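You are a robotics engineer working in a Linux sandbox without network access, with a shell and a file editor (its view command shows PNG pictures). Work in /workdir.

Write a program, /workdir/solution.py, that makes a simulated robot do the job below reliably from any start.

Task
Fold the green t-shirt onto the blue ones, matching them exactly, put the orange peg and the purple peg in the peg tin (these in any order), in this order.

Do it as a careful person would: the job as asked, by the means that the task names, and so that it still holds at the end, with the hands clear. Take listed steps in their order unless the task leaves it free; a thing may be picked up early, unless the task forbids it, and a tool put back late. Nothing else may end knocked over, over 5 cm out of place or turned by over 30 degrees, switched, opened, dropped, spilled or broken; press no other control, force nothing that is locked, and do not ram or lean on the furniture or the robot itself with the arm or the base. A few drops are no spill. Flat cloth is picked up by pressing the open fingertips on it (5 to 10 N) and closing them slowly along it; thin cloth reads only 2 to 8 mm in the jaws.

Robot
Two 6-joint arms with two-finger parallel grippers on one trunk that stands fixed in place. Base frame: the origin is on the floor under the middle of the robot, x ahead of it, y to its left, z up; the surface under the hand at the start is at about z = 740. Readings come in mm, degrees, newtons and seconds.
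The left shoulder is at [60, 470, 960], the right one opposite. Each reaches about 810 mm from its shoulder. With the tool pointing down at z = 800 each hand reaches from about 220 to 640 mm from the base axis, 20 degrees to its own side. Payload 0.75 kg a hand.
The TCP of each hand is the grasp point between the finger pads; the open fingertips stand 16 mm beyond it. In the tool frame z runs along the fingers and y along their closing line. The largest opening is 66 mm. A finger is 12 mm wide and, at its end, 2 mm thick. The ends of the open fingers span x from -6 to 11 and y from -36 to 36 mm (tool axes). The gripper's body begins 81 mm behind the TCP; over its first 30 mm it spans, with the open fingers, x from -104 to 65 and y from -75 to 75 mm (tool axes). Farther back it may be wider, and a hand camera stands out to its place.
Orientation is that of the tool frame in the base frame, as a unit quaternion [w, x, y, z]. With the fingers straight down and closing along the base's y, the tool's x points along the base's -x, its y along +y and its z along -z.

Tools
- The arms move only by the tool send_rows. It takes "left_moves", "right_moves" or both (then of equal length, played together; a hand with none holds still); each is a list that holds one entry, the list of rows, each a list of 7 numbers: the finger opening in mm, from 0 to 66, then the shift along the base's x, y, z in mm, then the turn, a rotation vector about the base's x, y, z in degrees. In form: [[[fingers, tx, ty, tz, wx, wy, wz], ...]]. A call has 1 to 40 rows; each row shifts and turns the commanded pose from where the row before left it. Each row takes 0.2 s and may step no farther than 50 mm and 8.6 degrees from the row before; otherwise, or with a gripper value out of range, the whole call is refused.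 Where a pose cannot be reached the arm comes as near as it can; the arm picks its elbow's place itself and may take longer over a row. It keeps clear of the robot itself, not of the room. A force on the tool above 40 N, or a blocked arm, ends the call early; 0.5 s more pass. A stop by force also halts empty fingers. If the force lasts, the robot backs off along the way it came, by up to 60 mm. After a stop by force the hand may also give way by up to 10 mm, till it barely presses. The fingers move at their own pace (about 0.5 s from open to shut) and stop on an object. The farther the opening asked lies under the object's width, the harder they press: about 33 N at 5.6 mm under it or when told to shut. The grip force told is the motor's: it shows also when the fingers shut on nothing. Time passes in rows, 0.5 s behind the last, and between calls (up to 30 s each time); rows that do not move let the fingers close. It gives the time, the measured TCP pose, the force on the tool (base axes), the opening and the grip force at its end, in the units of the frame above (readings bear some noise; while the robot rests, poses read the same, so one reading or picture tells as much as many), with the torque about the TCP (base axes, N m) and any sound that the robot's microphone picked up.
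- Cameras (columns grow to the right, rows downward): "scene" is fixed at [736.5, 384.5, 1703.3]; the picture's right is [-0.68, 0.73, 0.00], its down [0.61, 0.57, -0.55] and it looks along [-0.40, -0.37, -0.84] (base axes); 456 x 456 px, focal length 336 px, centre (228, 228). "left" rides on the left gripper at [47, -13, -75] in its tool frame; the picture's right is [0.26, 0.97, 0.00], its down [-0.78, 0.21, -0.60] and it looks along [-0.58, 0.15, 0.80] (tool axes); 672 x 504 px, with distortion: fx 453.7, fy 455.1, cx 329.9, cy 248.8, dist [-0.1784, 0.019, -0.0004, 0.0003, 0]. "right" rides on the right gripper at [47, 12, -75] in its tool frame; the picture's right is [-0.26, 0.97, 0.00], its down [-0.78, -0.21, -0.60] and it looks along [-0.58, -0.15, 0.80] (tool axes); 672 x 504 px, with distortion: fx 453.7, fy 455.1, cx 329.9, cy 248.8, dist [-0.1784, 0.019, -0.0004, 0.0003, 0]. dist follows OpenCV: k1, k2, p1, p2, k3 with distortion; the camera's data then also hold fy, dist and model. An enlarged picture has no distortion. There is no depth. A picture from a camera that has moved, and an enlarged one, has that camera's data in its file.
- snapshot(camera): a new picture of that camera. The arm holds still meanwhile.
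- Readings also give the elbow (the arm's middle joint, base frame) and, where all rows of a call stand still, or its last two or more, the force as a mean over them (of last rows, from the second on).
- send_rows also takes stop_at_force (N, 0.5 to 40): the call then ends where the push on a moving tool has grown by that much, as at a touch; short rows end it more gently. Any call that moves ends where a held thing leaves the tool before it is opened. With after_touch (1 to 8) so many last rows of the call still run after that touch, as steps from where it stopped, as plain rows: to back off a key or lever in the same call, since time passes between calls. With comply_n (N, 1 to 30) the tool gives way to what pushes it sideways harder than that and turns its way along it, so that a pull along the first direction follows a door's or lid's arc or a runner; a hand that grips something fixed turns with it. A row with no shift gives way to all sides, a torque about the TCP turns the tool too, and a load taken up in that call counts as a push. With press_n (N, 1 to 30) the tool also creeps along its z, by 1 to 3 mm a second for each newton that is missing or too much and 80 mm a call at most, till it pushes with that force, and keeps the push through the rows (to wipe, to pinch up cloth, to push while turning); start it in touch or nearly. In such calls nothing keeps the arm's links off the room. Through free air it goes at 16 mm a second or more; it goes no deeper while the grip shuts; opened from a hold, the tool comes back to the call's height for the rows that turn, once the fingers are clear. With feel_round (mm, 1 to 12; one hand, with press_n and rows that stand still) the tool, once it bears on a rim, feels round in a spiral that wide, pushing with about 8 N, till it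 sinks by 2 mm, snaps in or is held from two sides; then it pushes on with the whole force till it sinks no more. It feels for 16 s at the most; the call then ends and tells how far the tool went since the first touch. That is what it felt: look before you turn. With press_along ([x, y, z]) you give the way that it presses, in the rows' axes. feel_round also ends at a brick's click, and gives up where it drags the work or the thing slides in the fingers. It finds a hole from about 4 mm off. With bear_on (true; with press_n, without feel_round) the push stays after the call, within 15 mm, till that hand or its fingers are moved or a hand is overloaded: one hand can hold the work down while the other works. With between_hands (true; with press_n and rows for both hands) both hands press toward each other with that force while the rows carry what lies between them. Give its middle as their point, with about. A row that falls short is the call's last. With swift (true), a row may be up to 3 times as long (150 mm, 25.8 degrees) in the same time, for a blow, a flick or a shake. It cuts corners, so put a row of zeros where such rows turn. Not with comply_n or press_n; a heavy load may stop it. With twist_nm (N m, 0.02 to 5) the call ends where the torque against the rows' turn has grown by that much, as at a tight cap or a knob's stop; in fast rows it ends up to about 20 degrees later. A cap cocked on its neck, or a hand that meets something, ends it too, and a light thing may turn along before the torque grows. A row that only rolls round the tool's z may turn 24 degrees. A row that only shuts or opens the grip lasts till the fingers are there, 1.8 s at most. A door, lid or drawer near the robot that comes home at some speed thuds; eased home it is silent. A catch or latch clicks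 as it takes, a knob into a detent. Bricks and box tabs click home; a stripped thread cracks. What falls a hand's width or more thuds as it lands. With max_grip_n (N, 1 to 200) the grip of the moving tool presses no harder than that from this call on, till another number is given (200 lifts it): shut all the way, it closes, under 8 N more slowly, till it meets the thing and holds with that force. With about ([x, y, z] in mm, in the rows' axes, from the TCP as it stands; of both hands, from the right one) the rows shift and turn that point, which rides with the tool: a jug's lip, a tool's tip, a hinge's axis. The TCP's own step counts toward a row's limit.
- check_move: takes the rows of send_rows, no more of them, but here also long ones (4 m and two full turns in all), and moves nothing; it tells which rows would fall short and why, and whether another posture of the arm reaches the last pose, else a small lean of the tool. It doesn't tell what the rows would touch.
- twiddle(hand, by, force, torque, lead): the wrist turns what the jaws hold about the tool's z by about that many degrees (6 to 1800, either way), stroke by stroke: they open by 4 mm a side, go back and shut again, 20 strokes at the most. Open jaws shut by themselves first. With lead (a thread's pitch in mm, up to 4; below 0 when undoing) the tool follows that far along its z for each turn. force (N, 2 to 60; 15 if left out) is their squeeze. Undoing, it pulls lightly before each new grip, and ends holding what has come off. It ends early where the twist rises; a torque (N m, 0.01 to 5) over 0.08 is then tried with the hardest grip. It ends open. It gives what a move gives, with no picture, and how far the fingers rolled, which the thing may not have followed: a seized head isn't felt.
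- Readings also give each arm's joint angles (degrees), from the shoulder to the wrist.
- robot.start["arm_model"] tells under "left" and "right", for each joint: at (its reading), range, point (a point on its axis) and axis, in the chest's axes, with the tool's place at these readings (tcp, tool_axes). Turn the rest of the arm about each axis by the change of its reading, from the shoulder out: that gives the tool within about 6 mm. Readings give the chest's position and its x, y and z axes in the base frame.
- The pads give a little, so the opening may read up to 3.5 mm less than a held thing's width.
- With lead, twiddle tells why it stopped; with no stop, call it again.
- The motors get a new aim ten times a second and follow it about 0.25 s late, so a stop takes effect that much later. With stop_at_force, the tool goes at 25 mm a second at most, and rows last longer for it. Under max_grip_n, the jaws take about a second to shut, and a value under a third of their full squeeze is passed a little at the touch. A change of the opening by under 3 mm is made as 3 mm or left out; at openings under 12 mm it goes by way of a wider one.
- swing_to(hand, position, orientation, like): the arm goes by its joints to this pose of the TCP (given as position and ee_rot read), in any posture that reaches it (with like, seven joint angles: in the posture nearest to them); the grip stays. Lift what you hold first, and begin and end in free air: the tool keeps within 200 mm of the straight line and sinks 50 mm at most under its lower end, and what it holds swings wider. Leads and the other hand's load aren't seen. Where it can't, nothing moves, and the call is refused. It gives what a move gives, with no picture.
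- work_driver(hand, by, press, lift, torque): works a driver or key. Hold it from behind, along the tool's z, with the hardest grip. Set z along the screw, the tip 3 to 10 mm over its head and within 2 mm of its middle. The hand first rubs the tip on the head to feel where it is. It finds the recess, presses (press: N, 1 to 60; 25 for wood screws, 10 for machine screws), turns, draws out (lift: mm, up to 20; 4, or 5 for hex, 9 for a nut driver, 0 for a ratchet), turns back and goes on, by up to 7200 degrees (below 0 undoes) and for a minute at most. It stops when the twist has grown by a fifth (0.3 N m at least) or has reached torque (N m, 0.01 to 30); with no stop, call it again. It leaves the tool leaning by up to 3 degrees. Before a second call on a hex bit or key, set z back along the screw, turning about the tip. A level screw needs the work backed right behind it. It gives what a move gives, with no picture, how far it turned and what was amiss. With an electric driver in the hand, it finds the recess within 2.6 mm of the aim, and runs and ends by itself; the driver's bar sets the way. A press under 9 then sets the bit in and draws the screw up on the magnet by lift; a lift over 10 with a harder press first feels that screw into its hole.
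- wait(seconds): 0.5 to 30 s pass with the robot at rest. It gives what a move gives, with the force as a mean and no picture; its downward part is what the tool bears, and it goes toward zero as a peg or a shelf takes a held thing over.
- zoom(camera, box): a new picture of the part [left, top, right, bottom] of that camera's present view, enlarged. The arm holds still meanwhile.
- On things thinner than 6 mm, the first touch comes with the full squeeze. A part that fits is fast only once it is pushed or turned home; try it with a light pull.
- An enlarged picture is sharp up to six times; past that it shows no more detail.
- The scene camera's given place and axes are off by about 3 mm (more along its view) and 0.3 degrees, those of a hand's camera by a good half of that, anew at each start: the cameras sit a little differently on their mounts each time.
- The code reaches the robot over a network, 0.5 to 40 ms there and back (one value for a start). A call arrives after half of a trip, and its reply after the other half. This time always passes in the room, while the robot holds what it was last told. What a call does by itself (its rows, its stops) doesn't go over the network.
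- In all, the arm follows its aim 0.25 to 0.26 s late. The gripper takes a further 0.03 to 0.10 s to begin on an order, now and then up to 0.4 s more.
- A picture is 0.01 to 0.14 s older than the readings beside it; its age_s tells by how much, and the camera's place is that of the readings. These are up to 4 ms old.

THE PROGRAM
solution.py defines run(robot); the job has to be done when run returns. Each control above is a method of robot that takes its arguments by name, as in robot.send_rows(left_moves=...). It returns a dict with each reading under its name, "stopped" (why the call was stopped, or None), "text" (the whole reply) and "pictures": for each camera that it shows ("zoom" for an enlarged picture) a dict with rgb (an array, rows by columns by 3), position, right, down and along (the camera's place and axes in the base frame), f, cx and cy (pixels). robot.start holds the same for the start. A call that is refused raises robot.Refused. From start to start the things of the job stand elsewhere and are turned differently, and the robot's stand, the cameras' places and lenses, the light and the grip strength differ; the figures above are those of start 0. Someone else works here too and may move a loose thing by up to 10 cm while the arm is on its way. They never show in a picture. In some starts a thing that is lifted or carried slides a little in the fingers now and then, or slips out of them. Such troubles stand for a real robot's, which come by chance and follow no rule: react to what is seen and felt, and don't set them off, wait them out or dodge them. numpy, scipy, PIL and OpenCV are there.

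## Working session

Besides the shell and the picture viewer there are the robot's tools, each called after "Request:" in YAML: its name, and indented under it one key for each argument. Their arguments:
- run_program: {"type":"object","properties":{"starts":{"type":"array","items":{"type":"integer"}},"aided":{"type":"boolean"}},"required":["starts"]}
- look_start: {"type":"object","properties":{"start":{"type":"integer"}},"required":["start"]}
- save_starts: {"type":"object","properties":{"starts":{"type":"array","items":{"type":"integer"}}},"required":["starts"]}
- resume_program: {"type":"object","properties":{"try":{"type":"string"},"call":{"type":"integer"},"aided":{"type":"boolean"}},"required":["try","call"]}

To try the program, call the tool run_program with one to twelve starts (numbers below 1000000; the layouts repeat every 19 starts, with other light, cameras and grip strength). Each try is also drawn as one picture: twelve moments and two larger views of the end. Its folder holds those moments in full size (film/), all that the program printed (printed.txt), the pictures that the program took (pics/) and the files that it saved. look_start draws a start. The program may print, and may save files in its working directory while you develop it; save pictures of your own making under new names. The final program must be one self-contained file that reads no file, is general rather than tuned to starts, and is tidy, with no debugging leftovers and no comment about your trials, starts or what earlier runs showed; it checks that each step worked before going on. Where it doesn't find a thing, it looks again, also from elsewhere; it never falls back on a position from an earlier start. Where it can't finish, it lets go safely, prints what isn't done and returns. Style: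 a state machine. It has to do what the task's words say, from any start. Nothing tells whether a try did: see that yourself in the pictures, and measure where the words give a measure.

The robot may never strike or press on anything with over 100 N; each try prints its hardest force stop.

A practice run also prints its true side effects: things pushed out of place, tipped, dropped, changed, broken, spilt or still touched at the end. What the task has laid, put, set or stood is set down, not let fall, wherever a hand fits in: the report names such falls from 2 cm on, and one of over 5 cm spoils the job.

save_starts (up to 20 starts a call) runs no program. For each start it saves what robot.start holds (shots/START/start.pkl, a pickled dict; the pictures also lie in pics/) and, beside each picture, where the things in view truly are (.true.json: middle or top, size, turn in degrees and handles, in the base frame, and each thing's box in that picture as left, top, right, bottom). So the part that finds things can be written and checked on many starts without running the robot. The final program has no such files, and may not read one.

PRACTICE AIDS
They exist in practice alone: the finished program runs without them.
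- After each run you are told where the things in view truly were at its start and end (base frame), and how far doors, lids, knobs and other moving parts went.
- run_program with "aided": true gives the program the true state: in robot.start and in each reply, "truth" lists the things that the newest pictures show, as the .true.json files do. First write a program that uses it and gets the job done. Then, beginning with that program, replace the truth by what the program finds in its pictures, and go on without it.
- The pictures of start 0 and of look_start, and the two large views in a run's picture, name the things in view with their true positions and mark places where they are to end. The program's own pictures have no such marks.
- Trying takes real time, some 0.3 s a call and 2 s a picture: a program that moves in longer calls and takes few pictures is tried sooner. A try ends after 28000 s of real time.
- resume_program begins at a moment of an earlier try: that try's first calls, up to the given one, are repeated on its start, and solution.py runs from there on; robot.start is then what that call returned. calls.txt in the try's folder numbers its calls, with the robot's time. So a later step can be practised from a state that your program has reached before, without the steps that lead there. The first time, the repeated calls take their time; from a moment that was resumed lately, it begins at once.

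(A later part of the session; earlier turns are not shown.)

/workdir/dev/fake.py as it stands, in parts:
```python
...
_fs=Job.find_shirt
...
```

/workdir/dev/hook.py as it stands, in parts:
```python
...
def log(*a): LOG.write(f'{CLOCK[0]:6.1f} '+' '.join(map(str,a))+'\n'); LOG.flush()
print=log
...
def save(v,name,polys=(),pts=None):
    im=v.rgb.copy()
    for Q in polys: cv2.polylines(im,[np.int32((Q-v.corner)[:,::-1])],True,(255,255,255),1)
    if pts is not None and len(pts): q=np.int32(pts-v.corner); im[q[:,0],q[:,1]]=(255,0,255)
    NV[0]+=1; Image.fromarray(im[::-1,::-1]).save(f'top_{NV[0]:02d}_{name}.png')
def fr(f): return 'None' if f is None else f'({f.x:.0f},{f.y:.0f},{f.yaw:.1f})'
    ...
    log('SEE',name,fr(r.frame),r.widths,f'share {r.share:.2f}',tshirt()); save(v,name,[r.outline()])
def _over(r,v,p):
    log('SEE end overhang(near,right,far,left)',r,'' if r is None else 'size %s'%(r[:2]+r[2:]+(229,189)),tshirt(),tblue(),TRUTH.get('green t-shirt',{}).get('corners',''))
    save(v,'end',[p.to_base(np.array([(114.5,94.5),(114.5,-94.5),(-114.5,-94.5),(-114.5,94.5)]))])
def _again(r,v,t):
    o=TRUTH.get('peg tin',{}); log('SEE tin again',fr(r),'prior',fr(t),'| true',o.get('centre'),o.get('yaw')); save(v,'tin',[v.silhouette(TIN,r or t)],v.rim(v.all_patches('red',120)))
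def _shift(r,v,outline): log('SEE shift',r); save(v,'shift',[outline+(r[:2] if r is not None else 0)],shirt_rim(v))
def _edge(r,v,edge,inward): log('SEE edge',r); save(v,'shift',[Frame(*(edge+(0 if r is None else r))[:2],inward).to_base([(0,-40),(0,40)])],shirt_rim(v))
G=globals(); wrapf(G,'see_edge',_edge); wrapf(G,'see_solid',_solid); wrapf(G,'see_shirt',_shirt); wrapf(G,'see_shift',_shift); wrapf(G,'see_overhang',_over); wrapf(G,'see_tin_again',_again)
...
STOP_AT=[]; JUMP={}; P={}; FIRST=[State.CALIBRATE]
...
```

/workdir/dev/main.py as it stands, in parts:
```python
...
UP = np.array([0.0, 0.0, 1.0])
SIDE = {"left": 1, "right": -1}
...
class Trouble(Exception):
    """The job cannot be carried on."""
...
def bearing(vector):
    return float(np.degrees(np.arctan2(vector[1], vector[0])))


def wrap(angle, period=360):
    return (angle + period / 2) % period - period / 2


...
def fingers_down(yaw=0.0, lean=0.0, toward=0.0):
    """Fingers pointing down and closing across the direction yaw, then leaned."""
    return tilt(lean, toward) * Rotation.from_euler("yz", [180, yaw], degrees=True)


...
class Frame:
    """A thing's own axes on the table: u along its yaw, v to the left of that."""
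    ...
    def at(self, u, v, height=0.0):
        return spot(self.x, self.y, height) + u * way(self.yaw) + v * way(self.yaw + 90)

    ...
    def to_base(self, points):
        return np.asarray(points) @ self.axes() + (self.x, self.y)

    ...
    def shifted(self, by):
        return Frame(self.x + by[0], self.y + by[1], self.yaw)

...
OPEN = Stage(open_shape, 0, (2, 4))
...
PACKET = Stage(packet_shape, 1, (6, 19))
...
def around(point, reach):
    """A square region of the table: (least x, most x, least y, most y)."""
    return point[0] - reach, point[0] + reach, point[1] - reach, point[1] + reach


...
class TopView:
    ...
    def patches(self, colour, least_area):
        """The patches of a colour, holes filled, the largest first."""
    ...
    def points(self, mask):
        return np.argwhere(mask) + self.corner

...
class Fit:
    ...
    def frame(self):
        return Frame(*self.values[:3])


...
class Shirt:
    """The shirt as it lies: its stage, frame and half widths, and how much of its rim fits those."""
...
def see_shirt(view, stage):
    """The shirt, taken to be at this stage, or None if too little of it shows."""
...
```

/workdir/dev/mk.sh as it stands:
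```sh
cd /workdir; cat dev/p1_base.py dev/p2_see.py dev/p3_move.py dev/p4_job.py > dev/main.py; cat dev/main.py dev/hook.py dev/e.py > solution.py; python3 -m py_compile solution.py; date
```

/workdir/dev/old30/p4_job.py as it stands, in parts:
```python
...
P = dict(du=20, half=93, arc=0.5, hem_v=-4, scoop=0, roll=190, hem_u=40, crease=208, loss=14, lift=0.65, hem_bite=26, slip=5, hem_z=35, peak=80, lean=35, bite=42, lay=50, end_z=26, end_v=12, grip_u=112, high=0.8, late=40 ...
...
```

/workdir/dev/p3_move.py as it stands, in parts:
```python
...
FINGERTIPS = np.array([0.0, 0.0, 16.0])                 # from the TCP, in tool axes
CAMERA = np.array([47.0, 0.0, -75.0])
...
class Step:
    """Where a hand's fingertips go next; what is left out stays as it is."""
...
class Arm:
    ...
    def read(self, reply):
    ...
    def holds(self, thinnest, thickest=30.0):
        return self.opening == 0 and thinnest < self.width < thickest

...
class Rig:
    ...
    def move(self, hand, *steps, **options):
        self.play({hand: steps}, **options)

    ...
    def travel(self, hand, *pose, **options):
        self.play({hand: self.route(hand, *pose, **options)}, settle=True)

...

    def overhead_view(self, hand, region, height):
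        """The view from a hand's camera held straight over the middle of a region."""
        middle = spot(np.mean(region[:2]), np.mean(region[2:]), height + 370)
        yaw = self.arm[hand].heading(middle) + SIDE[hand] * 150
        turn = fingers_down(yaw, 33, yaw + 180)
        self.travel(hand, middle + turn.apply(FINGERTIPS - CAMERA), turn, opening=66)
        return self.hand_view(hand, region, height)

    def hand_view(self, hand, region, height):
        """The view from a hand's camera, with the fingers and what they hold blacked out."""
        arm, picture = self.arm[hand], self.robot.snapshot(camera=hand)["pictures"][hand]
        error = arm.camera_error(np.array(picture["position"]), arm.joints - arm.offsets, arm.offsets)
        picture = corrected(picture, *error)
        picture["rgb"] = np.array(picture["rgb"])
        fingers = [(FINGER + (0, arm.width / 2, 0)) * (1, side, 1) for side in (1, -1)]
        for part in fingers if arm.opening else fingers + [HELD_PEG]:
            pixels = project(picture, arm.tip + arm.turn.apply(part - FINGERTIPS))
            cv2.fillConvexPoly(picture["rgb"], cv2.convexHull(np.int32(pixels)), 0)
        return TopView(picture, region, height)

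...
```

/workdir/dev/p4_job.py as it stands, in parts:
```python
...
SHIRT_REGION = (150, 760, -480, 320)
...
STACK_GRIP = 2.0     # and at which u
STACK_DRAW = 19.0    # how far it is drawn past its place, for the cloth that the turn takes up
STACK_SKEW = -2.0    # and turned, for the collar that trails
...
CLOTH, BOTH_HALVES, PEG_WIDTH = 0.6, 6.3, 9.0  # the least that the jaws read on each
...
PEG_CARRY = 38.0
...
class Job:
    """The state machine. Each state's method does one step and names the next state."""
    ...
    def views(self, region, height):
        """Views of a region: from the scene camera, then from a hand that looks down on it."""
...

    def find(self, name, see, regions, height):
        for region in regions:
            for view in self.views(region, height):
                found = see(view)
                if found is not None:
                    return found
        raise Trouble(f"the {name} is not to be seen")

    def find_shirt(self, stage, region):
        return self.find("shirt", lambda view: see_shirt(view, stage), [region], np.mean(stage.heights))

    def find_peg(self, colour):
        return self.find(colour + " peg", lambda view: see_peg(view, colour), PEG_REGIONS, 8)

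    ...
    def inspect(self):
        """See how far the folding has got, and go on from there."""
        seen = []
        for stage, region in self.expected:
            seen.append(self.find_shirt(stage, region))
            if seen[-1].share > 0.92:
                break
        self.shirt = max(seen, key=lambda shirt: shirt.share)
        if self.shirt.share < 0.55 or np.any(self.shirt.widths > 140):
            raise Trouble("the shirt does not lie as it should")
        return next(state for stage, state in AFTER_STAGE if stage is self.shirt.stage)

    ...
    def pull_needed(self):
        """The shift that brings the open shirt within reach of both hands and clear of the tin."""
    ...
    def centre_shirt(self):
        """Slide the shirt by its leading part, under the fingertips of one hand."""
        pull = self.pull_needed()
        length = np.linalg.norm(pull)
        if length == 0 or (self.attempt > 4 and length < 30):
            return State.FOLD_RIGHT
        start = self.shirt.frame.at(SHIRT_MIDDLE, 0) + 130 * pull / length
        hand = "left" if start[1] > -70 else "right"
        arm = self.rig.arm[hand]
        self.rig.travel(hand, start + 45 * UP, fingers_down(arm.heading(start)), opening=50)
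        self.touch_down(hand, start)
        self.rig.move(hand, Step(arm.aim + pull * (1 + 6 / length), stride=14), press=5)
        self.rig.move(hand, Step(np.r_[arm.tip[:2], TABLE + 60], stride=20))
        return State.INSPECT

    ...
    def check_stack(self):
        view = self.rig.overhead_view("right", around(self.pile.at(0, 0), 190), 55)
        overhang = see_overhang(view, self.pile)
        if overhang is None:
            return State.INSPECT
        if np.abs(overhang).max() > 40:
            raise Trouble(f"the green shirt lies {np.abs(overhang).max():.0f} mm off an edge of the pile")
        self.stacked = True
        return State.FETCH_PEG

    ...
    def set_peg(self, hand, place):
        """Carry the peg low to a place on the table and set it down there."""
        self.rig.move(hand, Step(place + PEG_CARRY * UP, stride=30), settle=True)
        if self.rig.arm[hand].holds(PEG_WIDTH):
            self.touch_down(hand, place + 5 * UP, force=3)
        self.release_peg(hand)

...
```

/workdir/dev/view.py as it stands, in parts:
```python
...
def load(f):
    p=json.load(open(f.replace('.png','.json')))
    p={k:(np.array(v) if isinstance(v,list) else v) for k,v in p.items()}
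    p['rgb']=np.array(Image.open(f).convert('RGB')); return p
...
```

View /workdir/pics/v.png

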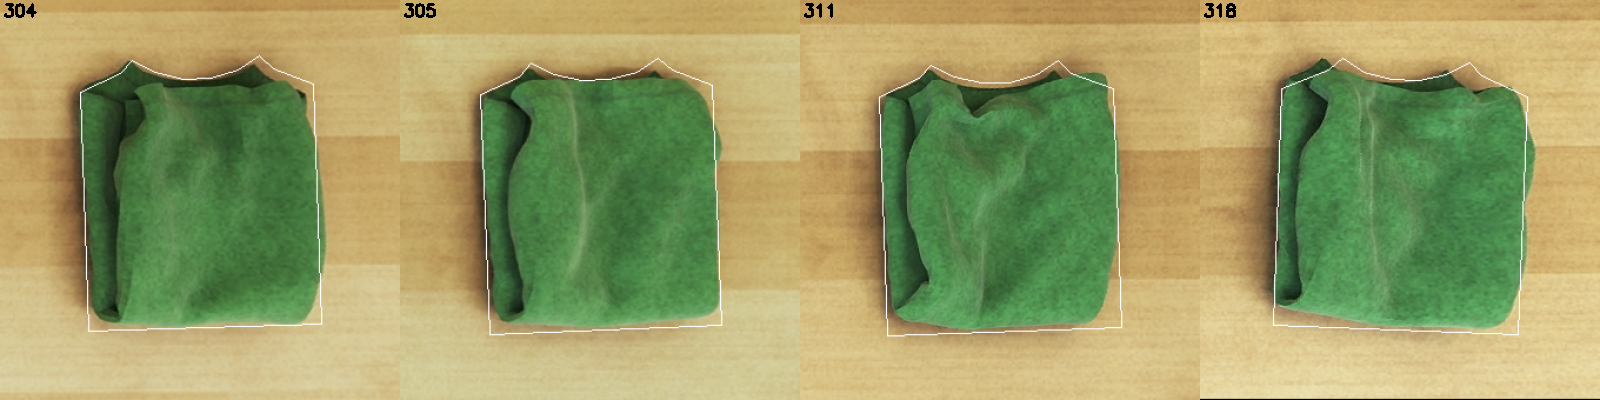

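```bash
cd /workdir; python3 - <<'E'
import re
p='dev/p4_job.py'; s=open(p).read()
old=s[s.index("    def find(self, name, see, regions, height):"):s.index("    def find_peg(self, colour):")]
new='''    def find(self, name, see, regions, height):
        for region in regions:
            for view in self.views(region, height):
                found = see(view)
                if found is not None:
                    return found
        raise Trouble(f"the {name} is not to be seen")

    def find_shirt(self, stage, region):
        return self.find("shirt", lambda view: see_shirt(view, stage), [region, SHIRT_REGION],
                         np.mean(stage.heights))

'''
s=s.replace(old,new)
old=s[s.index("        seen = []\n        for stage, region in self.expected:"):s.index("        if self.shirt.share < 0.55")]
new='''        seen = []
        for stage, region in self.expected:
            shirt = see_shirt(next(self.views(region, np.mean(stage.heights))), stage)
            seen += [shirt] if shirt else []
            if shirt and shirt.share > 0.92:
                break
        self.shirt = max(seen or [self.find_shirt(*self.expected[0])], key=lambda shirt: shirt.share)
'''
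s=s.replace(old,new)
s=s.replace('''self.rig.overhead_view("right", around(self.pile.at(0, 0), 190), 55)''','''self.rig.overhead_view("right", self.pile, 190, 55)''')
s=s.replace('''        self.rig.move(hand, Step(place + PEG_CARRY * UP, stride=30), settle=True)
        if self.rig.arm[hand].holds(PEG_WIDTH):
''','''        arm = self.rig.arm[hand]
        legs = 1 + int(np.linalg.norm(place - arm.aim) / 200)
        for waypoint in np.linspace(arm.aim, place + PEG_CARRY * UP, legs + 1)[1:]:
            self.rig.move(hand, Step(waypoint, stride=30), settle=True)
        if arm.holds(PEG_WIDTH):
''')
open(p,'w').write(s)
p='dev/p3_move.py'; s=open(p).read()
old=s[s.index("    def overhead_view("):s.index("    def hand_view(")]
new='''    def overhead_view(self, hand, frame, reach, height):
        """The view from straight over a thing, through the gap between the open fingers."""
        eye = frame.at(0, 0, height + 400)
        heading = self.arm[hand].heading(eye)
        yaw = heading + np.clip(wrap(frame.yaw + 180 - heading), -168, 168)
        sight = fingers_down(yaw).apply(FINGERTIPS - CAMERA + (0, SIDE[hand] * 12, 0))
        length = np.linalg.norm(sight)
        turn = fingers_down(yaw, np.degrees(np.arccos(-sight[2] / length)), bearing(-sight))
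        self.travel(hand, eye - length * UP, turn, opening=66)
        return self.hand_view(hand, around(eye, reach), height)

'''
s=s.replace(old,new); open(p,'w').write(s)
E
grep -h "SEE end" runs/030_*/log.txt | cut -c1-420 | head -4; cat dev/fake.py | head -70; ls runs/030_start238 | head -30; python3 - <<'E'
import json,glob
f=sorted(glob.glob('/workdir/runs/030_start238/pics/*.true.json'))
print(len(f))
if f: print(json.dumps(json.load(open(f[-1])))[:2500])
E
```

```text
 164.4 SEE end (300,-430,1.2) [92. 92. 92.] share 0.91 | true hem [381, -394, 788] [353, -462, 787] neck [395, -432, 783] top 818
 169.7 SEE end (304,-435,0.3) [89. 93. 89.] share 0.94 | true hem [381, -394, 788] [353, -462, 787] neck [395, -432, 783] top 818
 184.9 SEE end (303,-438,5.9) [95. 91. 95.] share 0.84 | true hem [375, -379, 787] [370, -508, 787] neck [411, -419, 783] top 827
 190.3 SEE end (305,-442,7.4) [82. 96. 82.] share 0.85 | true hem [375, -379, 787] [370, -508, 787] neck [411, -419, 783] top 827
"""offline kinematic dry run: python3 dev/fake.py LAYOUT  (ideal arm, pictures are the start's)"""
import sys,os,pickle,builtins,copy
k=int(sys.argv[1]); d=f'/tmp/x_start{k}'; os.makedirs(d,exist_ok=True); os.chdir(d); os.system('rm -f top_* mark_*')
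exec(open('/workdir/solution.py').read())
class Fake:
    class Refused(Exception): pass
    def __init__(s):
        s.start=pickle.load(open(f'/workdir/shots/{k%19}/start.pkl','rb')); s.r=dict(s.start); s.k={h:Arm(h,s.start) for h in SIDE}; s.worst=0
    def send_rows(s,**kw):
        for h in SIDE:
            for r in kw.get(h+'_moves',[[]])[0]:
                assert np.linalg.norm(r[1:4])<=50 and np.linalg.norm(r[4:])<=8.6 and 0<=r[0]<=66,r
            if h+'_moves' in kw:
                a=JOB[0].rig.arm[h]; p,R,_=a.forward(a.aim_joints); q=Rotation.from_matrix(R).as_quat(); n=len(kw[h+'_moves'][0])
                s.r[h+'_position']=list(p); s.r[h+'_ee_rot']=[q[3],*q[:3]]; j=np.zeros(7); j[JOINTS]=a.aim_joints; s.r[h+'_joint angles']=list(j)
                s.r[h+'_width']=max(a.opening,15 if JOB[0].stacked else 7)
        s.r['clock']+=.2*n+.5; return dict(s.r)
    def zoom(s,**kw): return dict(pictures=dict(zoom=s.start['pictures']['scene']))
    def snapshot(s,camera): return dict(pictures={camera:s.start['pictures']['scene']})
_row=Arm.row
def row(s,tip,turn,o):
    q0=s.aim_joints.copy(); r=_row(s,tip,turn,o); p,R,_=s.forward(s.aim_joints); e=np.linalg.norm(p+R@FINGERTIPS-tip); er=np.degrees((Rotation.from_matrix(R)*s.within_reach(tip,turn)[1].inv()).magnitude())
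    c=tip+Rotation.from_matrix(R).apply(HAND_CORNERS); hit=((c[:,0]<190)&(c[:,2]<848)).any() or c[:,2].min()<748
    if e>2 or er>3 or hit or np.abs(s.aim_joints-q0).max()>26: log('   !!',s.hand,tip,s.aim_joints,f'e={e:.0f} er={er:.0f} dq={np.abs(s.aim_joints-q0).max():.0f} hit={hit} low={c[:,2].min():.0f}')
    return r
Arm.row=row
_fs=Job.find_shirt
def fs(s,stage,region):
    if stage is OPEN:
        r=_fs(s,stage,region)
        if s.shirt is not None: r.frame=s.shirt.frame.shifted(s.pull_needed())
        return r
    s.rig.park(region); f=s.shirt.frame
    return Shirt(stage,f if stage is not PACKET else Frame(np.mean(region[:2]),np.mean(region[2:]),s.pile.yaw if s.pile else f.yaw),np.array([88.]*stage.widths),1)
Job.find_shirt=fs
Job.room_for=lambda s,p:100
Rig.calibrate=lambda *a:True
see_edge=lambda *a:np.zeros(3)
see_shift=lambda *a:np.zeros(3)
see_overhang=lambda *a:np.zeros(4)
see_tin_again=lambda v,t:t
see_in_tin=lambda v,t,c:c==JOB[0].peg[0]
PG={}
_fp=Job.find_peg
def fp(s,c):
    if c not in PG: PG[c]=_fp(s,c)
    s.rig.park(PEG_REGIONS[0]); return PG[c]
Job.find_peg=fp
_sp=see_peg
see_peg=lambda v,c:PG.get(c) or _sp(v,c)
_set=Job.set_peg
def sp(s,h,place): _set(s,h,place); PG[s.peg[0]]=Frame(*place[:2],PG[s.peg[0]].yaw)
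Job.set_peg=sp
_np=Arm.note_press
def np_(s):
    if s.aim[2]>TABLE+55: s.tip=s.tip-50*UP; s.push=0
    _np(s)
Arm.note_press=np_
if len(sys.argv)>2: FIRST[0]=State[sys.argv[2]]
run(Fake())
calls.txt
film
film.png
log.txt
mark_0.pkl
mark_20.pkl
mark_25.pkl
mark_30.pkl
mark_35.pkl
mark_45.pkl
mark_55.pkl
mark_72.pkl
mark_80.pkl
mark_82.pkl
mark_96.pkl
pics
printed.txt
solution.py
top_01_open.png
top_02_open.png
top_03_open.png
top_04_shift.png
top_05_one_side.png
top_06_shift.png
top_07_strip.png
top_08_shift.png
top_09_shift.png
top_10_halved.png
top_11_blue.png
top_12_packet.png
0
```

```bash
cd /workdir; python3 - <<'E'
p='dev/fake.py'; s=open(p).read()
old=s[s.index("_fs=Job.find_shirt"):s.index("Job.room_for=")]
new='''_fs=see_shirt
def see_shirt(v,stage):
    s=JOB[0]
    if stage is OPEN:
        r=_fs(v,stage)
        if s.shirt is not None: r.frame=s.shirt.frame.shifted(s.pull_needed())
        return r
    f=s.shirt.frame; mid=v.corner+np.array(v.hue.shape)/2
    return Shirt(stage,f if stage is not PACKET else Frame(*mid,s.pile.yaw if s.pile else f.yaw),np.array([88.]*stage.widths),1)
'''
s=s.replace(old,new); open(p,'w').write(s)
p='dev/hook.py'; s=open(p).read()
old=s[s.index("def _over("):s.index("def _again(")]
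new='''def _over(r,v,p):
    log('SEE end overhang(near,right,far,left)',r,'' if r is None else 'size %s'%(r[:2]+r[2:]+(229,189)),'pile',fr(p))
    json.dump(dict(truth=TRUTH,pile=(p.x,p.y,p.yaw)),open('end.json','w'))
    pt=v.patches('green',1500)
    if pt: np.save('end.npy',v.points(pt[0]))
    save(v,'end',[p.to_base(np.array([(114.5,94.5),(114.5,-94.5),(-114.5,-94.5),(-114.5,94.5)]))])
'''
s=s.replace(old,new); open(p,'w').write(s)
E
python3 -c "
import json
print(json.dumps([o for o in json.load(open('/workdir/shots/0/pics/000_scene.true.json')) ] )[:3000])" 2>&1 | head -5; ls shots/0 shots/0/pics
cat > dev/e.py <<'E'
def setup():
    STOP_AT.append('FETCH_PEG')
    g,k={17:(2,-9),18:(14,-2),19:(14,-7),20:(24,-2)}.get(VAR,(2,-2))
    P.update(STACK_GRIP=g,STACK_SKEW=k,STACK_DRAW=17)
E
sh dev/mk.sh; for k in 0 1 8 13; do OMP_NUM_THREADS=1 python3 dev/fake.py $k & done; wait; grep -h -E "!!|TROUB|Trace|Error|FINI" /tmp/x_start{0,1,8,13}/log.txt | head -20
```

```text
["time_s", "things"]
shots/0:
pics
start.pkl

shots/0/pics:
000_left.json
000_left.png
000_left.true.json
000_right.json
000_right.png
000_right.true.json
000_scene.json
000_scene.png
000_scene.true.json
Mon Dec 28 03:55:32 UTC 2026
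 153.3 TROUBLE dev stop ['putting the orange peg in the tin', 'putting the purple peg in the tin']
 158.4 TROUBLE dev stop ['putting the orange peg in the tin', 'putting the purple peg in the tin']
 159.3 TROUBLE dev stop ['putting the orange peg in the tin', 'putting the purple peg in the tin']
 158.8 TROUBLE dev stop ['putting the orange peg in the tin', 'putting the purple peg in the tin']
```

Request:
run_program:
  starts: [323,324,331,342,343,350,361,362,369,380,381,388]
  aided: true

```text
start 323: the program ran to its end; ended at 179 s after 98 calls; force stops 0; side effects: none; picture: runs/032_start323/film.png
truly, at the start (base frame, mm): green t-shirt middle [413.0, -20.0, 742.0], its own corners (two of the hem, then the upper outer ends) [[182.0, -187.0, 742.0], [182.0, 146.0, 742.0], [528.0, 232.0, 743.0], [528.0, -272.0, 743.0]], the middle of its top edge [616.0, -20.0, 742.0], 100% lying open; orange peg middle [314.0, 396.0, 748.0], turned 149.0 degrees; wash tin top [575.0, -424.0, 744.0], turned -77.0 degrees; purple peg middle [386.0, 224.0, 748.0], turned -138.0 degrees; peg tin middle [575.0, -424.0, 762.0], turned -77.0 degrees; folded blue t-shirt middle [295.0, -439.0, 771.0], turned -93.0 degrees; folded blue t-shirt middle [293.0, -439.0, 750.0], turned -96.0 degrees; potted basil middle [797.0, -710.0, 822.0], turned -90.0 degrees
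truly, at the end (base frame, mm): green t-shirt middle [301.0, -436.0, 796.0], its own corners (two of the hem, then the upper outer ends) [[410.0, -386.0, 787.0], [397.0, -495.0, 788.0], [335.0, -382.0, 792.0], [332.0, -461.0, 791.0]], the middle of its top edge [403.0, -434.0, 793.0], 25% lying open; orange peg middle [314.0, 396.0, 748.0], turned 149.0 degrees; purple peg middle [386.0, 224.0, 748.0], turned -138.0 degrees; folded blue t-shirt middle [295.0, -443.0, 771.0], turned -95.0 degrees; folded blue t-shirt middle [293.0, -440.0, 750.0], turned -96.0 degrees

start 324: the program ran to its end; ended at 166 s after 96 calls; force stops 0; side effects: none; picture: runs/032_start324/film.png
truly, at the start (base frame, mm): green t-shirt middle [424.0, -20.0, 742.0], its own corners (two of the hem, then the upper outer ends) [[193.0, -187.0, 742.0], [193.0, 146.0, 742.0], [539.0, 232.0, 743.0], [538.0, -272.0, 743.0]], the middle of its top edge [627.0, -20.0, 742.0], 100% lying open; orange peg middle [333.0, 308.0, 748.0], turned -90.0 degrees; wash tin top [569.0, -369.0, 744.0], turned -101.0 degrees; purple peg middle [605.0, 288.0, 748.0], turned -101.0 degrees; folded blue t-shirt middle [307.0, -436.0, 771.0], turned -89.0 degrees
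truly, at the end (base frame, mm): green t-shirt middle [302.0, -424.0, 796.0], its own corners (two of the hem, then the upper outer ends) [[401.0, -360.0, 788.0], [384.0, -471.0, 786.0], [329.0, -379.0, 794.0], [331.0, -447.0, 790.0]], the middle of its top edge [408.0, -420.0, 789.0], 27% lying open; orange peg middle [333.0, 308.0, 748.0], turned -90.0 degrees; wash tin top [569.0, -369.0, 744.0], turned -101.0 degrees; purple peg middle [605.0, 288.0, 748.0], turned -101.0 degrees; folded blue t-shirt middle [307.0, -436.0, 771.0], turned -89.0 degrees; folded blue t-shirt middle [305.0, -433.0, 750.0], turned -91.0 degrees

start 331: the program ran to its end; ended at 191 s after 115 calls; force stops 0; side effects: none; picture: runs/032_start331/film.png
truly, at the start (base frame, mm): green t-shirt middle [413.0, -20.0, 742.0], its own corners (two of the hem, then the upper outer ends) [[181.0, -187.0, 742.0], [182.0, 146.0, 742.0], [528.0, 232.0, 743.0], [528.0, -273.0, 743.0]], the middle of its top edge [616.0, -20.0, 742.0], 100% lying open; orange peg middle [311.0, 220.0, 748.0], turned 22.0 degrees; purple peg middle [409.0, 325.0, 748.0], turned -80.0 degrees; folded blue t-shirt middle [304.0, -436.0, 771.0], turned -93.0 degrees; folded blue t-shirt middle [303.0, -436.0, 750.0], turned -96.0 degrees; peg tin middle [560.0, -358.0, 762.0], turned -89.0 degrees
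truly, at the end (base frame, mm): green t-shirt middle [311.0, -466.0, 796.0], its own corners (two of the hem, then the upper outer ends) [[404.0, -393.0, 790.0], [374.0, -512.0, 794.0], [346.0, -417.0, 787.0], [343.0, -488.0, 793.0]], the middle of its top edge [412.0, -461.0, 788.0], 27% lying open; orange peg middle [299.0, 394.0, 748.0], turned 23.0 degrees; wash tin top [560.0, -358.0, 744.0], turned -89.0 degrees; purple peg middle [409.0, 325.0, 748.0], turned -80.0 degrees; folded blue t-shirt middle [304.0, -436.0, 771.0], turned -93.0 degrees; folded blue t-shirt middle [303.0, -436.0, 750.0], turned -96.0 degrees

start 342: the program ran to its end; ended at 169 s after 103 calls; force stops 0; side effects: none; picture: runs/032_start342/film.png
truly, at the start (base frame, mm): green t-shirt middle [413.0, -20.0, 742.0], its own corners (two of the hem, then the upper outer ends) [[182.0, -187.0, 742.0], [182.0, 146.0, 742.0], [528.0, 232.0, 743.0], [528.0, -272.0, 743.0]], the middle of its top edge [616.0, -20.0, 742.0], 100% lying open; orange peg middle [314.0, 396.0, 748.0], turned 149.0 degrees; wash tin top [575.0, -424.0, 744.0], turned -77.0 degrees; purple peg middle [386.0, 224.0, 748.0], turned -138.0 degrees; folded blue t-shirt middle [295.0, -439.0, 771.0], turned -93.0 degrees; folded blue t-shirt middle [293.0, -439.0, 750.0], turned -96.0 degrees; peg tin middle [575.0, -424.0, 762.0], turned -77.0 degrees
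truly, at the end (base frame, mm): green t-shirt middle [299.0, -418.0, 795.0], its own corners (two of the hem, then the upper outer ends) [[386.0, -345.0, 780.0], [399.0, -457.0, 787.0], [326.0, -368.0, 793.0], [317.0, -448.0, 799.0]], the middle of its top edge [401.0, -414.0, 790.0], 25% lying open; orange peg middle [314.0, 396.0, 748.0], turned 149.0 degrees; wash tin top [575.0, -424.0, 744.0], turned -77.0 degrees; purple peg middle [386.0, 224.0, 748.0], turned -138.0 degrees; folded blue t-shirt middle [295.0, -439.0, 771.0], turned -93.0 degrees; folded blue t-shirt middle [293.0, -439.0, 750.0], turned -96.0 degrees

start 343: the program ran to its end; ended at 200 s after 115 calls; force stops 0; side effects: none; picture: runs/032_start343/film.png
truly, at the start (base frame, mm): green t-shirt middle [424.0, -20.0, 742.0], its own corners (two of the hem, then the upper outer ends) [[193.0, -187.0, 742.0], [193.0, 146.0, 742.0], [539.0, 232.0, 743.0], [538.0, -272.0, 743.0]], the middle of its top edge [627.0, -20.0, 742.0], 100% lying open; orange peg middle [334.0, 308.0, 748.0], turned -90.0 degrees; wash tin top [569.0, -369.0, 744.0], turned -101.0 degrees; purple peg middle [605.0, 288.0, 748.0], turned -101.0 degrees; folded blue t-shirt middle [307.0, -436.0, 771.0], turned -89.0 degrees; folded blue t-shirt middle [305.0, -433.0, 750.0], turned -91.0 degrees; peg tin middle [569.0, -369.0, 762.0], turned -101.0 degrees
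truly, at the end (base frame, mm): green t-shirt middle [314.0, -439.0, 795.0], its own corners (two of the hem, then the upper outer ends) [[412.0, -371.0, 801.0], [413.0, -468.0, 788.0], [337.0, -386.0, 791.0], [340.0, -458.0, 790.0]], the middle of its top edge [414.0, -416.0, 791.0], 28% lying open; wash tin top [569.0, -369.0, 744.0], turned -101.0 degrees; purple peg middle [567.0, 425.0, 748.0], turned -101.0 degrees; folded blue t-shirt middle [307.0, -436.0, 771.0], turned -89.0 degrees; folded blue t-shirt middle [305.0, -433.0, 750.0], turned -91.0 degrees

start 350: the program ran to its end; ended at 196 s after 117 calls; force stops 0; side effects: none; picture: runs/032_start350/film.png
truly, at the start (base frame, mm): green t-shirt middle [413.0, -20.0, 742.0], its own corners (two of the hem, then the upper outer ends) [[181.0, -187.0, 742.0], [182.0, 146.0, 742.0], [528.0, 232.0, 743.0], [528.0, -273.0, 743.0]], the middle of its top edge [616.0, -20.0, 742.0], 100% lying open; orange peg middle [311.0, 220.0, 748.0], turned 22.0 degrees; wash tin top [560.0, -358.0, 744.0], turned -89.0 degrees; purple peg middle [409.0, 325.0, 748.0], turned -80.0 degrees; folded blue t-shirt middle [304.0, -436.0, 771.0], turned -93.0 degrees; folded blue t-shirt middle [303.0, -436.0, 750.0], turned -96.0 degrees; peg tin middle [560.0, -358.0, 762.0], turned -89.0 degrees
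truly, at the end (base frame, mm): green t-shirt middle [315.0, -447.0, 796.0], its own corners (two of the hem, then the upper outer ends) [[415.0, -387.0, 788.0], [395.0, -492.0, 783.0], [352.0, -413.0, 786.0], [333.0, -470.0, 790.0]], the middle of its top edge [417.0, -448.0, 794.0], 27% lying open; orange peg middle [294.0, 396.0, 748.0], turned 23.0 degrees; wash tin top [560.0, -358.0, 744.0], turned -89.0 degrees; purple peg middle [409.0, 325.0, 748.0], turned -80.0 degrees; folded blue t-shirt middle [305.0, -441.0, 771.0], turned -95.0 degrees; folded blue t-shirt middle [303.0, -437.0, 750.0], turned -96.0 degrees

start 361: the program ran to its end; ended at 218 s after 120 calls; force stops 0; side effects: none; picture: runs/032_start361/film.png
truly, at the start (base frame, mm): green t-shirt middle [413.0, -20.0, 742.0], its own corners (two of the hem, then the upper outer ends) [[182.0, -187.0, 742.0], [182.0, 146.0, 742.0], [528.0, 232.0, 743.0], [528.0, -272.0, 743.0]], the middle of its top edge [616.0, -20.0, 742.0], 100% lying open; orange peg middle [314.0, 396.0, 748.0], turned 149.0 degrees; wash tin top [575.0, -424.0, 744.0], turned -77.0 degrees; purple peg middle [386.0, 224.0, 748.0], turned -138.0 degrees; peg tin middle [575.0, -424.0, 762.0], turned -77.0 degrees; folded blue t-shirt middle [295.0, -439.0, 771.0], turned -93.0 degrees; folded blue t-shirt middle [293.0, -439.0, 750.0], turned -96.0 degrees; potted basil middle [797.0, -710.0, 822.0], turned -90.0 degrees
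truly, at the end (base frame, mm): green t-shirt middle [307.0, -431.0, 796.0], its own corners (two of the hem, then the upper outer ends) [[407.0, -403.0, 787.0], [382.0, -521.0, 788.0], [344.0, -375.0, 800.0], [323.0, -446.0, 790.0]], the middle of its top edge [409.0, -442.0, 789.0], 25% lying open; orange peg middle [314.0, 396.0, 748.0], turned 149.0 degrees; wash tin top [575.0, -424.0, 744.0], turned -77.0 degrees; purple peg middle [386.0, 224.0, 748.0], turned -138.0 degrees; folded blue t-shirt middle [296.0, -449.0, 771.0], turned -98.0 degrees; folded blue t-shirt middle [294.0, -442.0, 750.0], turned -97.0 degrees

start 362: the program ran to its end; ended at 174 s after 96 calls; force stops 0; side effects: none; picture: runs/032_start362/film.png
truly, at the start (base frame, mm): green t-shirt middle [424.0, -20.0, 742.0], its own corners (two of the hem, then the upper outer ends) [[193.0, -187.0, 742.0], [193.0, 146.0, 742.0], [539.0, 232.0, 743.0], [538.0, -272.0, 743.0]], the middle of its top edge [627.0, -20.0, 742.0], 100% lying open; orange peg middle [333.0, 308.0, 748.0], turned -90.0 degrees; wash tin top [569.0, -369.0, 744.0], turned -101.0 degrees; purple peg middle [605.0, 288.0, 748.0], turned -101.0 degrees; folded blue t-shirt middle [307.0, -436.0, 771.0], turned -89.0 degrees; folded blue t-shirt middle [305.0, -433.0, 750.0], turned -91.0 degrees; peg tin middle [569.0, -369.0, 762.0], turned -101.0 degrees
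truly, at the end (base frame, mm): green t-shirt middle [308.0, -419.0, 796.0], its own corners (two of the hem, then the upper outer ends) [[403.0, -362.0, 788.0], [387.0, -448.0, 790.0], [328.0, -390.0, 787.0], [338.0, -450.0, 791.0]], the middle of its top edge [409.0, -410.0, 789.0], 26% lying open; orange peg middle [333.0, 308.0, 748.0], turned -90.0 degrees; wash tin top [569.0, -369.0, 744.0], turned -101.0 degrees; purple peg middle [605.0, 288.0, 748.0], turned -101.0 degrees; folded blue t-shirt middle [307.0, -438.0, 771.0], turned -89.0 degrees; folded blue t-shirt middle [305.0, -433.0, 750.0], turned -91.0 degrees; peg tin middle [569.0, -369.0, 762.0], turned -101.0 degrees

start 369: the program ran to its end; ended at 196 s after 115 calls; force stops 0; side effects: none; picture: runs/032_start369/film.png
truly, at the start (base frame, mm): green t-shirt middle [413.0, -20.0, 742.0], its own corners (two of the hem, then the upper outer ends) [[181.0, -187.0, 742.0], [182.0, 146.0, 742.0], [528.0, 232.0, 743.0], [528.0, -273.0, 743.0]], the middle of its top edge [616.0, -20.0, 742.0], 100% lying open; orange peg middle [311.0, 220.0, 748.0], turned 22.0 degrees; purple peg middle [409.0, 325.0, 748.0], turned -80.0 degrees; folded blue t-shirt middle [304.0, -436.0, 771.0], turned -93.0 degrees; folded blue t-shirt middle [303.0, -436.0, 750.0], turned -96.0 degrees; peg tin middle [560.0, -358.0, 762.0], turned -89.0 degrees
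truly, at the end (base frame, mm): green t-shirt middle [314.0, -444.0, 795.0], its own corners (two of the hem, then the upper outer ends) [[413.0, -381.0, 788.0], [402.0, -481.0, 790.0], [338.0, -394.0, 796.0], [339.0, -448.0, 794.0]], the middle of its top edge [421.0, -433.0, 789.0], 27% lying open; orange peg middle [297.0, 395.0, 748.0], turned 23.0 degrees; wash tin top [560.0, -358.0, 744.0], turned -89.0 degrees; purple peg middle [409.0, 325.0, 748.0], turned -80.0 degrees; folded blue t-shirt middle [304.0, -437.0, 771.0], turned -93.0 degrees; folded blue t-shirt middle [303.0, -436.0, 750.0], turned -96.0 degrees

start 380: the program ran to its end; ended at 173 s after 97 calls; force stops 0; side effects: none; picture: runs/032_start380/film.png
truly, at the start (base frame, mm): green t-shirt middle [413.0, -20.0, 742.0], its own corners (two of the hem, then the upper outer ends) [[182.0, -187.0, 742.0], [182.0, 146.0, 742.0], [528.0, 232.0, 743.0], [528.0, -272.0, 743.0]], the middle of its top edge [616.0, -20.0, 742.0], 100% lying open; orange peg middle [314.0, 396.0, 748.0], turned 149.0 degrees; wash tin top [575.0, -424.0, 744.0], turned -77.0 degrees; purple peg middle [386.0, 224.0, 748.0], turned -138.0 degrees; folded blue t-shirt middle [295.0, -439.0, 771.0], turned -93.0 degrees; folded blue t-shirt middle [293.0, -439.0, 750.0], turned -96.0 degrees; peg tin middle [575.0, -424.0, 762.0], turned -77.0 degrees
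truly, at the end (base frame, mm): green t-shirt middle [302.0, -432.0, 796.0], its own corners (two of the hem, then the upper outer ends) [[382.0, -379.0, 788.0], [370.0, -498.0, 787.0], [352.0, -399.0, 786.0], [336.0, -465.0, 790.0]], the middle of its top edge [413.0, -436.0, 778.0], 28% lying open; orange peg middle [314.0, 396.0, 748.0], turned 149.0 degrees; wash tin top [575.0, -424.0, 744.0], turned -77.0 degrees; purple peg middle [386.0, 224.0, 748.0], turned -138.0 degrees; folded blue t-shirt middle [295.0, -439.0, 771.0], turned -93.0 degrees; folded blue t-shirt middle [293.0, -439.0, 750.0], turned -96.0 degrees

start 381: the program ran to its end; ended at 200 s after 115 calls; force stops 0; side effects: none; picture: runs/032_start381/film.png
truly, at the start (base frame, mm): green t-shirt middle [424.0, -20.0, 742.0], its own corners (two of the hem, then the upper outer ends) [[193.0, -187.0, 742.0], [193.0, 146.0, 742.0], [539.0, 232.0, 743.0], [538.0, -272.0, 743.0]], the middle of its top edge [627.0, -20.0, 742.0], 100% lying open; orange peg middle [333.0, 308.0, 748.0], turned -90.0 degrees; wash tin top [569.0, -369.0, 744.0], turned -101.0 degrees; purple peg middle [605.0, 288.0, 748.0], turned -101.0 degrees
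truly, at the end (base frame, mm): green t-shirt middle [314.0, -436.0, 795.0], its own corners (two of the hem, then the upper outer ends) [[426.0, -377.0, 784.0], [398.0, -518.0, 787.0], [338.0, -366.0, 793.0], [343.0, -453.0, 791.0]], the middle of its top edge [419.0, -435.0, 789.0], 26% lying open; orange peg middle [333.0, 308.0, 748.0], turned -90.0 degrees; wash tin top [569.0, -369.0, 744.0], turned -101.0 degrees; purple peg middle [568.0, 425.0, 748.0], turned -101.0 degrees; folded blue t-shirt middle [307.0, -436.0, 771.0], turned -89.0 degrees; folded blue t-shirt middle [305.0, -433.0, 750.0], turned -91.0 degrees

start 388: the program ran to its end; ended at 196 s after 115 calls; force stops 0; side effects: none; picture: runs/032_start388/film.png
truly, at the start (base frame, mm): green t-shirt middle [413.0, -20.0, 742.0], its own corners (two of the hem, then the upper outer ends) [[181.0, -187.0, 742.0], [182.0, 146.0, 742.0], [528.0, 232.0, 743.0], [528.0, -273.0, 743.0]], the middle of its top edge [616.0, -20.0, 742.0], 100% lying open; orange peg middle [311.0, 220.0, 748.0], turned 22.0 degrees; wash tin top [560.0, -358.0, 744.0], turned -89.0 degrees; purple peg middle [409.0, 325.0, 748.0], turned -80.0 degrees; folded blue t-shirt middle [304.0, -436.0, 771.0], turned -93.0 degrees; folded blue t-shirt middle [303.0, -436.0, 750.0], turned -96.0 degrees; peg tin middle [560.0, -358.0, 762.0], turned -89.0 degrees
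truly, at the end (base frame, mm): green t-shirt middle [316.0, -421.0, 794.0], its own corners (two of the hem, then the upper outer ends) [[417.0, -353.0, 777.0], [403.0, -470.0, 787.0], [355.0, -378.0, 787.0], [336.0, -465.0, 793.0]], the middle of its top edge [417.0, -420.0, 789.0], 27% lying open; orange peg middle [297.0, 397.0, 748.0], turned 22.0 degrees; wash tin top [560.0, -358.0, 744.0], turned -89.0 degrees; purple peg middle [409.0, 325.0, 748.0], turned -80.0 degrees; folded blue t-shirt middle [304.0, -438.0, 771.0], turned -94.0 degrees; folded blue t-shirt middle [303.0, -437.0, 750.0], turned -96.0 degrees
```

```bash
cd /workdir; python3 dev/seq.py 032 323,342,361,380,324,343,362,381,331,350,369,388 400x4 end:0; grep "SEE end" runs/032_*/log.txt | cut -c6-150; python3 -c "
import json
d=json.load(open('runs/032_start323/end.json')); print(d['truth']['green t-shirt']); print(d['truth']['folded blue t-shirt'])"
```

```text
032_start323/log.txt: 179.4 SEE end overhang(near,right,far,left) [-20.  -5.   7.   1.] size [216. 185.] pile (300,-433,-4.6)
032_start324/log.txt: 165.6 SEE end overhang(near,right,far,left) [-11.  -2.   9.  17.] size [227. 204.] pile (299,-434,0.9)
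032_start331/log.txt: 190.9 SEE end overhang(near,right,far,left) [-18.  27.   6.  -4.] size [217. 212.] pile (306,-448,-1.0)
032_start342/log.txt: 169.3 SEE end overhang(near,right,far,left) [ -8. -18.   6.  21.] size [227. 192.] pile (302,-434,-3.1)
032_start343/log.txt: 200.3 SEE end overhang(near,right,far,left) [-12.   6.   2.  12.] size [219. 207.] pile (307,-443,2.0)
032_start350/log.txt: 195.6 SEE end overhang(near,right,far,left) [-24.  15.  10.   0.] size [216. 204.] pile (311,-440,-1.5)
032_start361/log.txt: 218.3 SEE end overhang(near,right,far,left) [-16.   2.  18.   1.] size [230. 192.] pile (301,-432,-3.6)
032_start362/log.txt: 174.0 SEE end overhang(near,right,far,left) [-16.  -4.   6.  18.] size [218. 203.] pile (301,-433,1.0)
032_start369/log.txt: 196.0 SEE end overhang(near,right,far,left) [-17.   8.  14.   8.] size [226. 205.] pile (313,-440,-1.4)
032_start380/log.txt: 172.7 SEE end overhang(near,right,far,left) [-25.   3.  13.  10.] size [217. 202.] pile (290,-434,-2.3)
032_start381/log.txt: 199.6 SEE end overhang(near,right,far,left) [-7. 10. 11. -6.] size [233. 194.] pile (300,-434,1.9)
032_start388/log.txt: 195.9 SEE end overhang(near,right,far,left) [-25.  -4.   8.  12.] size [212. 197.] pile (309,-429,-1.7)
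{'name': 'green t-shirt', 'centre': [301.0, -436.0, 796.0], 'corners': [[403.0, -525.0, 787.0], [410.0, -358.0, 790.0], [215.0, -352.0, 794.0], [208.0, -512.0, 807.0]], 'top_z': 823.0, 'own_corners': [[410.0, -386.0, 787.0], [397.0, -495.0, 788.0], [335.0, -382.0, 792.0], [332.0, -461.0, 791.0]], 'lies_open': 0.25, 'neck': [403.0, -434.0, 793.0]}
{'name': 'folded blue t-shirt', 'centre': [295.0, -443.0, 771.0], 'size': [189.0, 229.0, 21.0], 'yaw': -95.0, 'tilt': 0, 'foot_top_z': [761.0, 782.0]}
```

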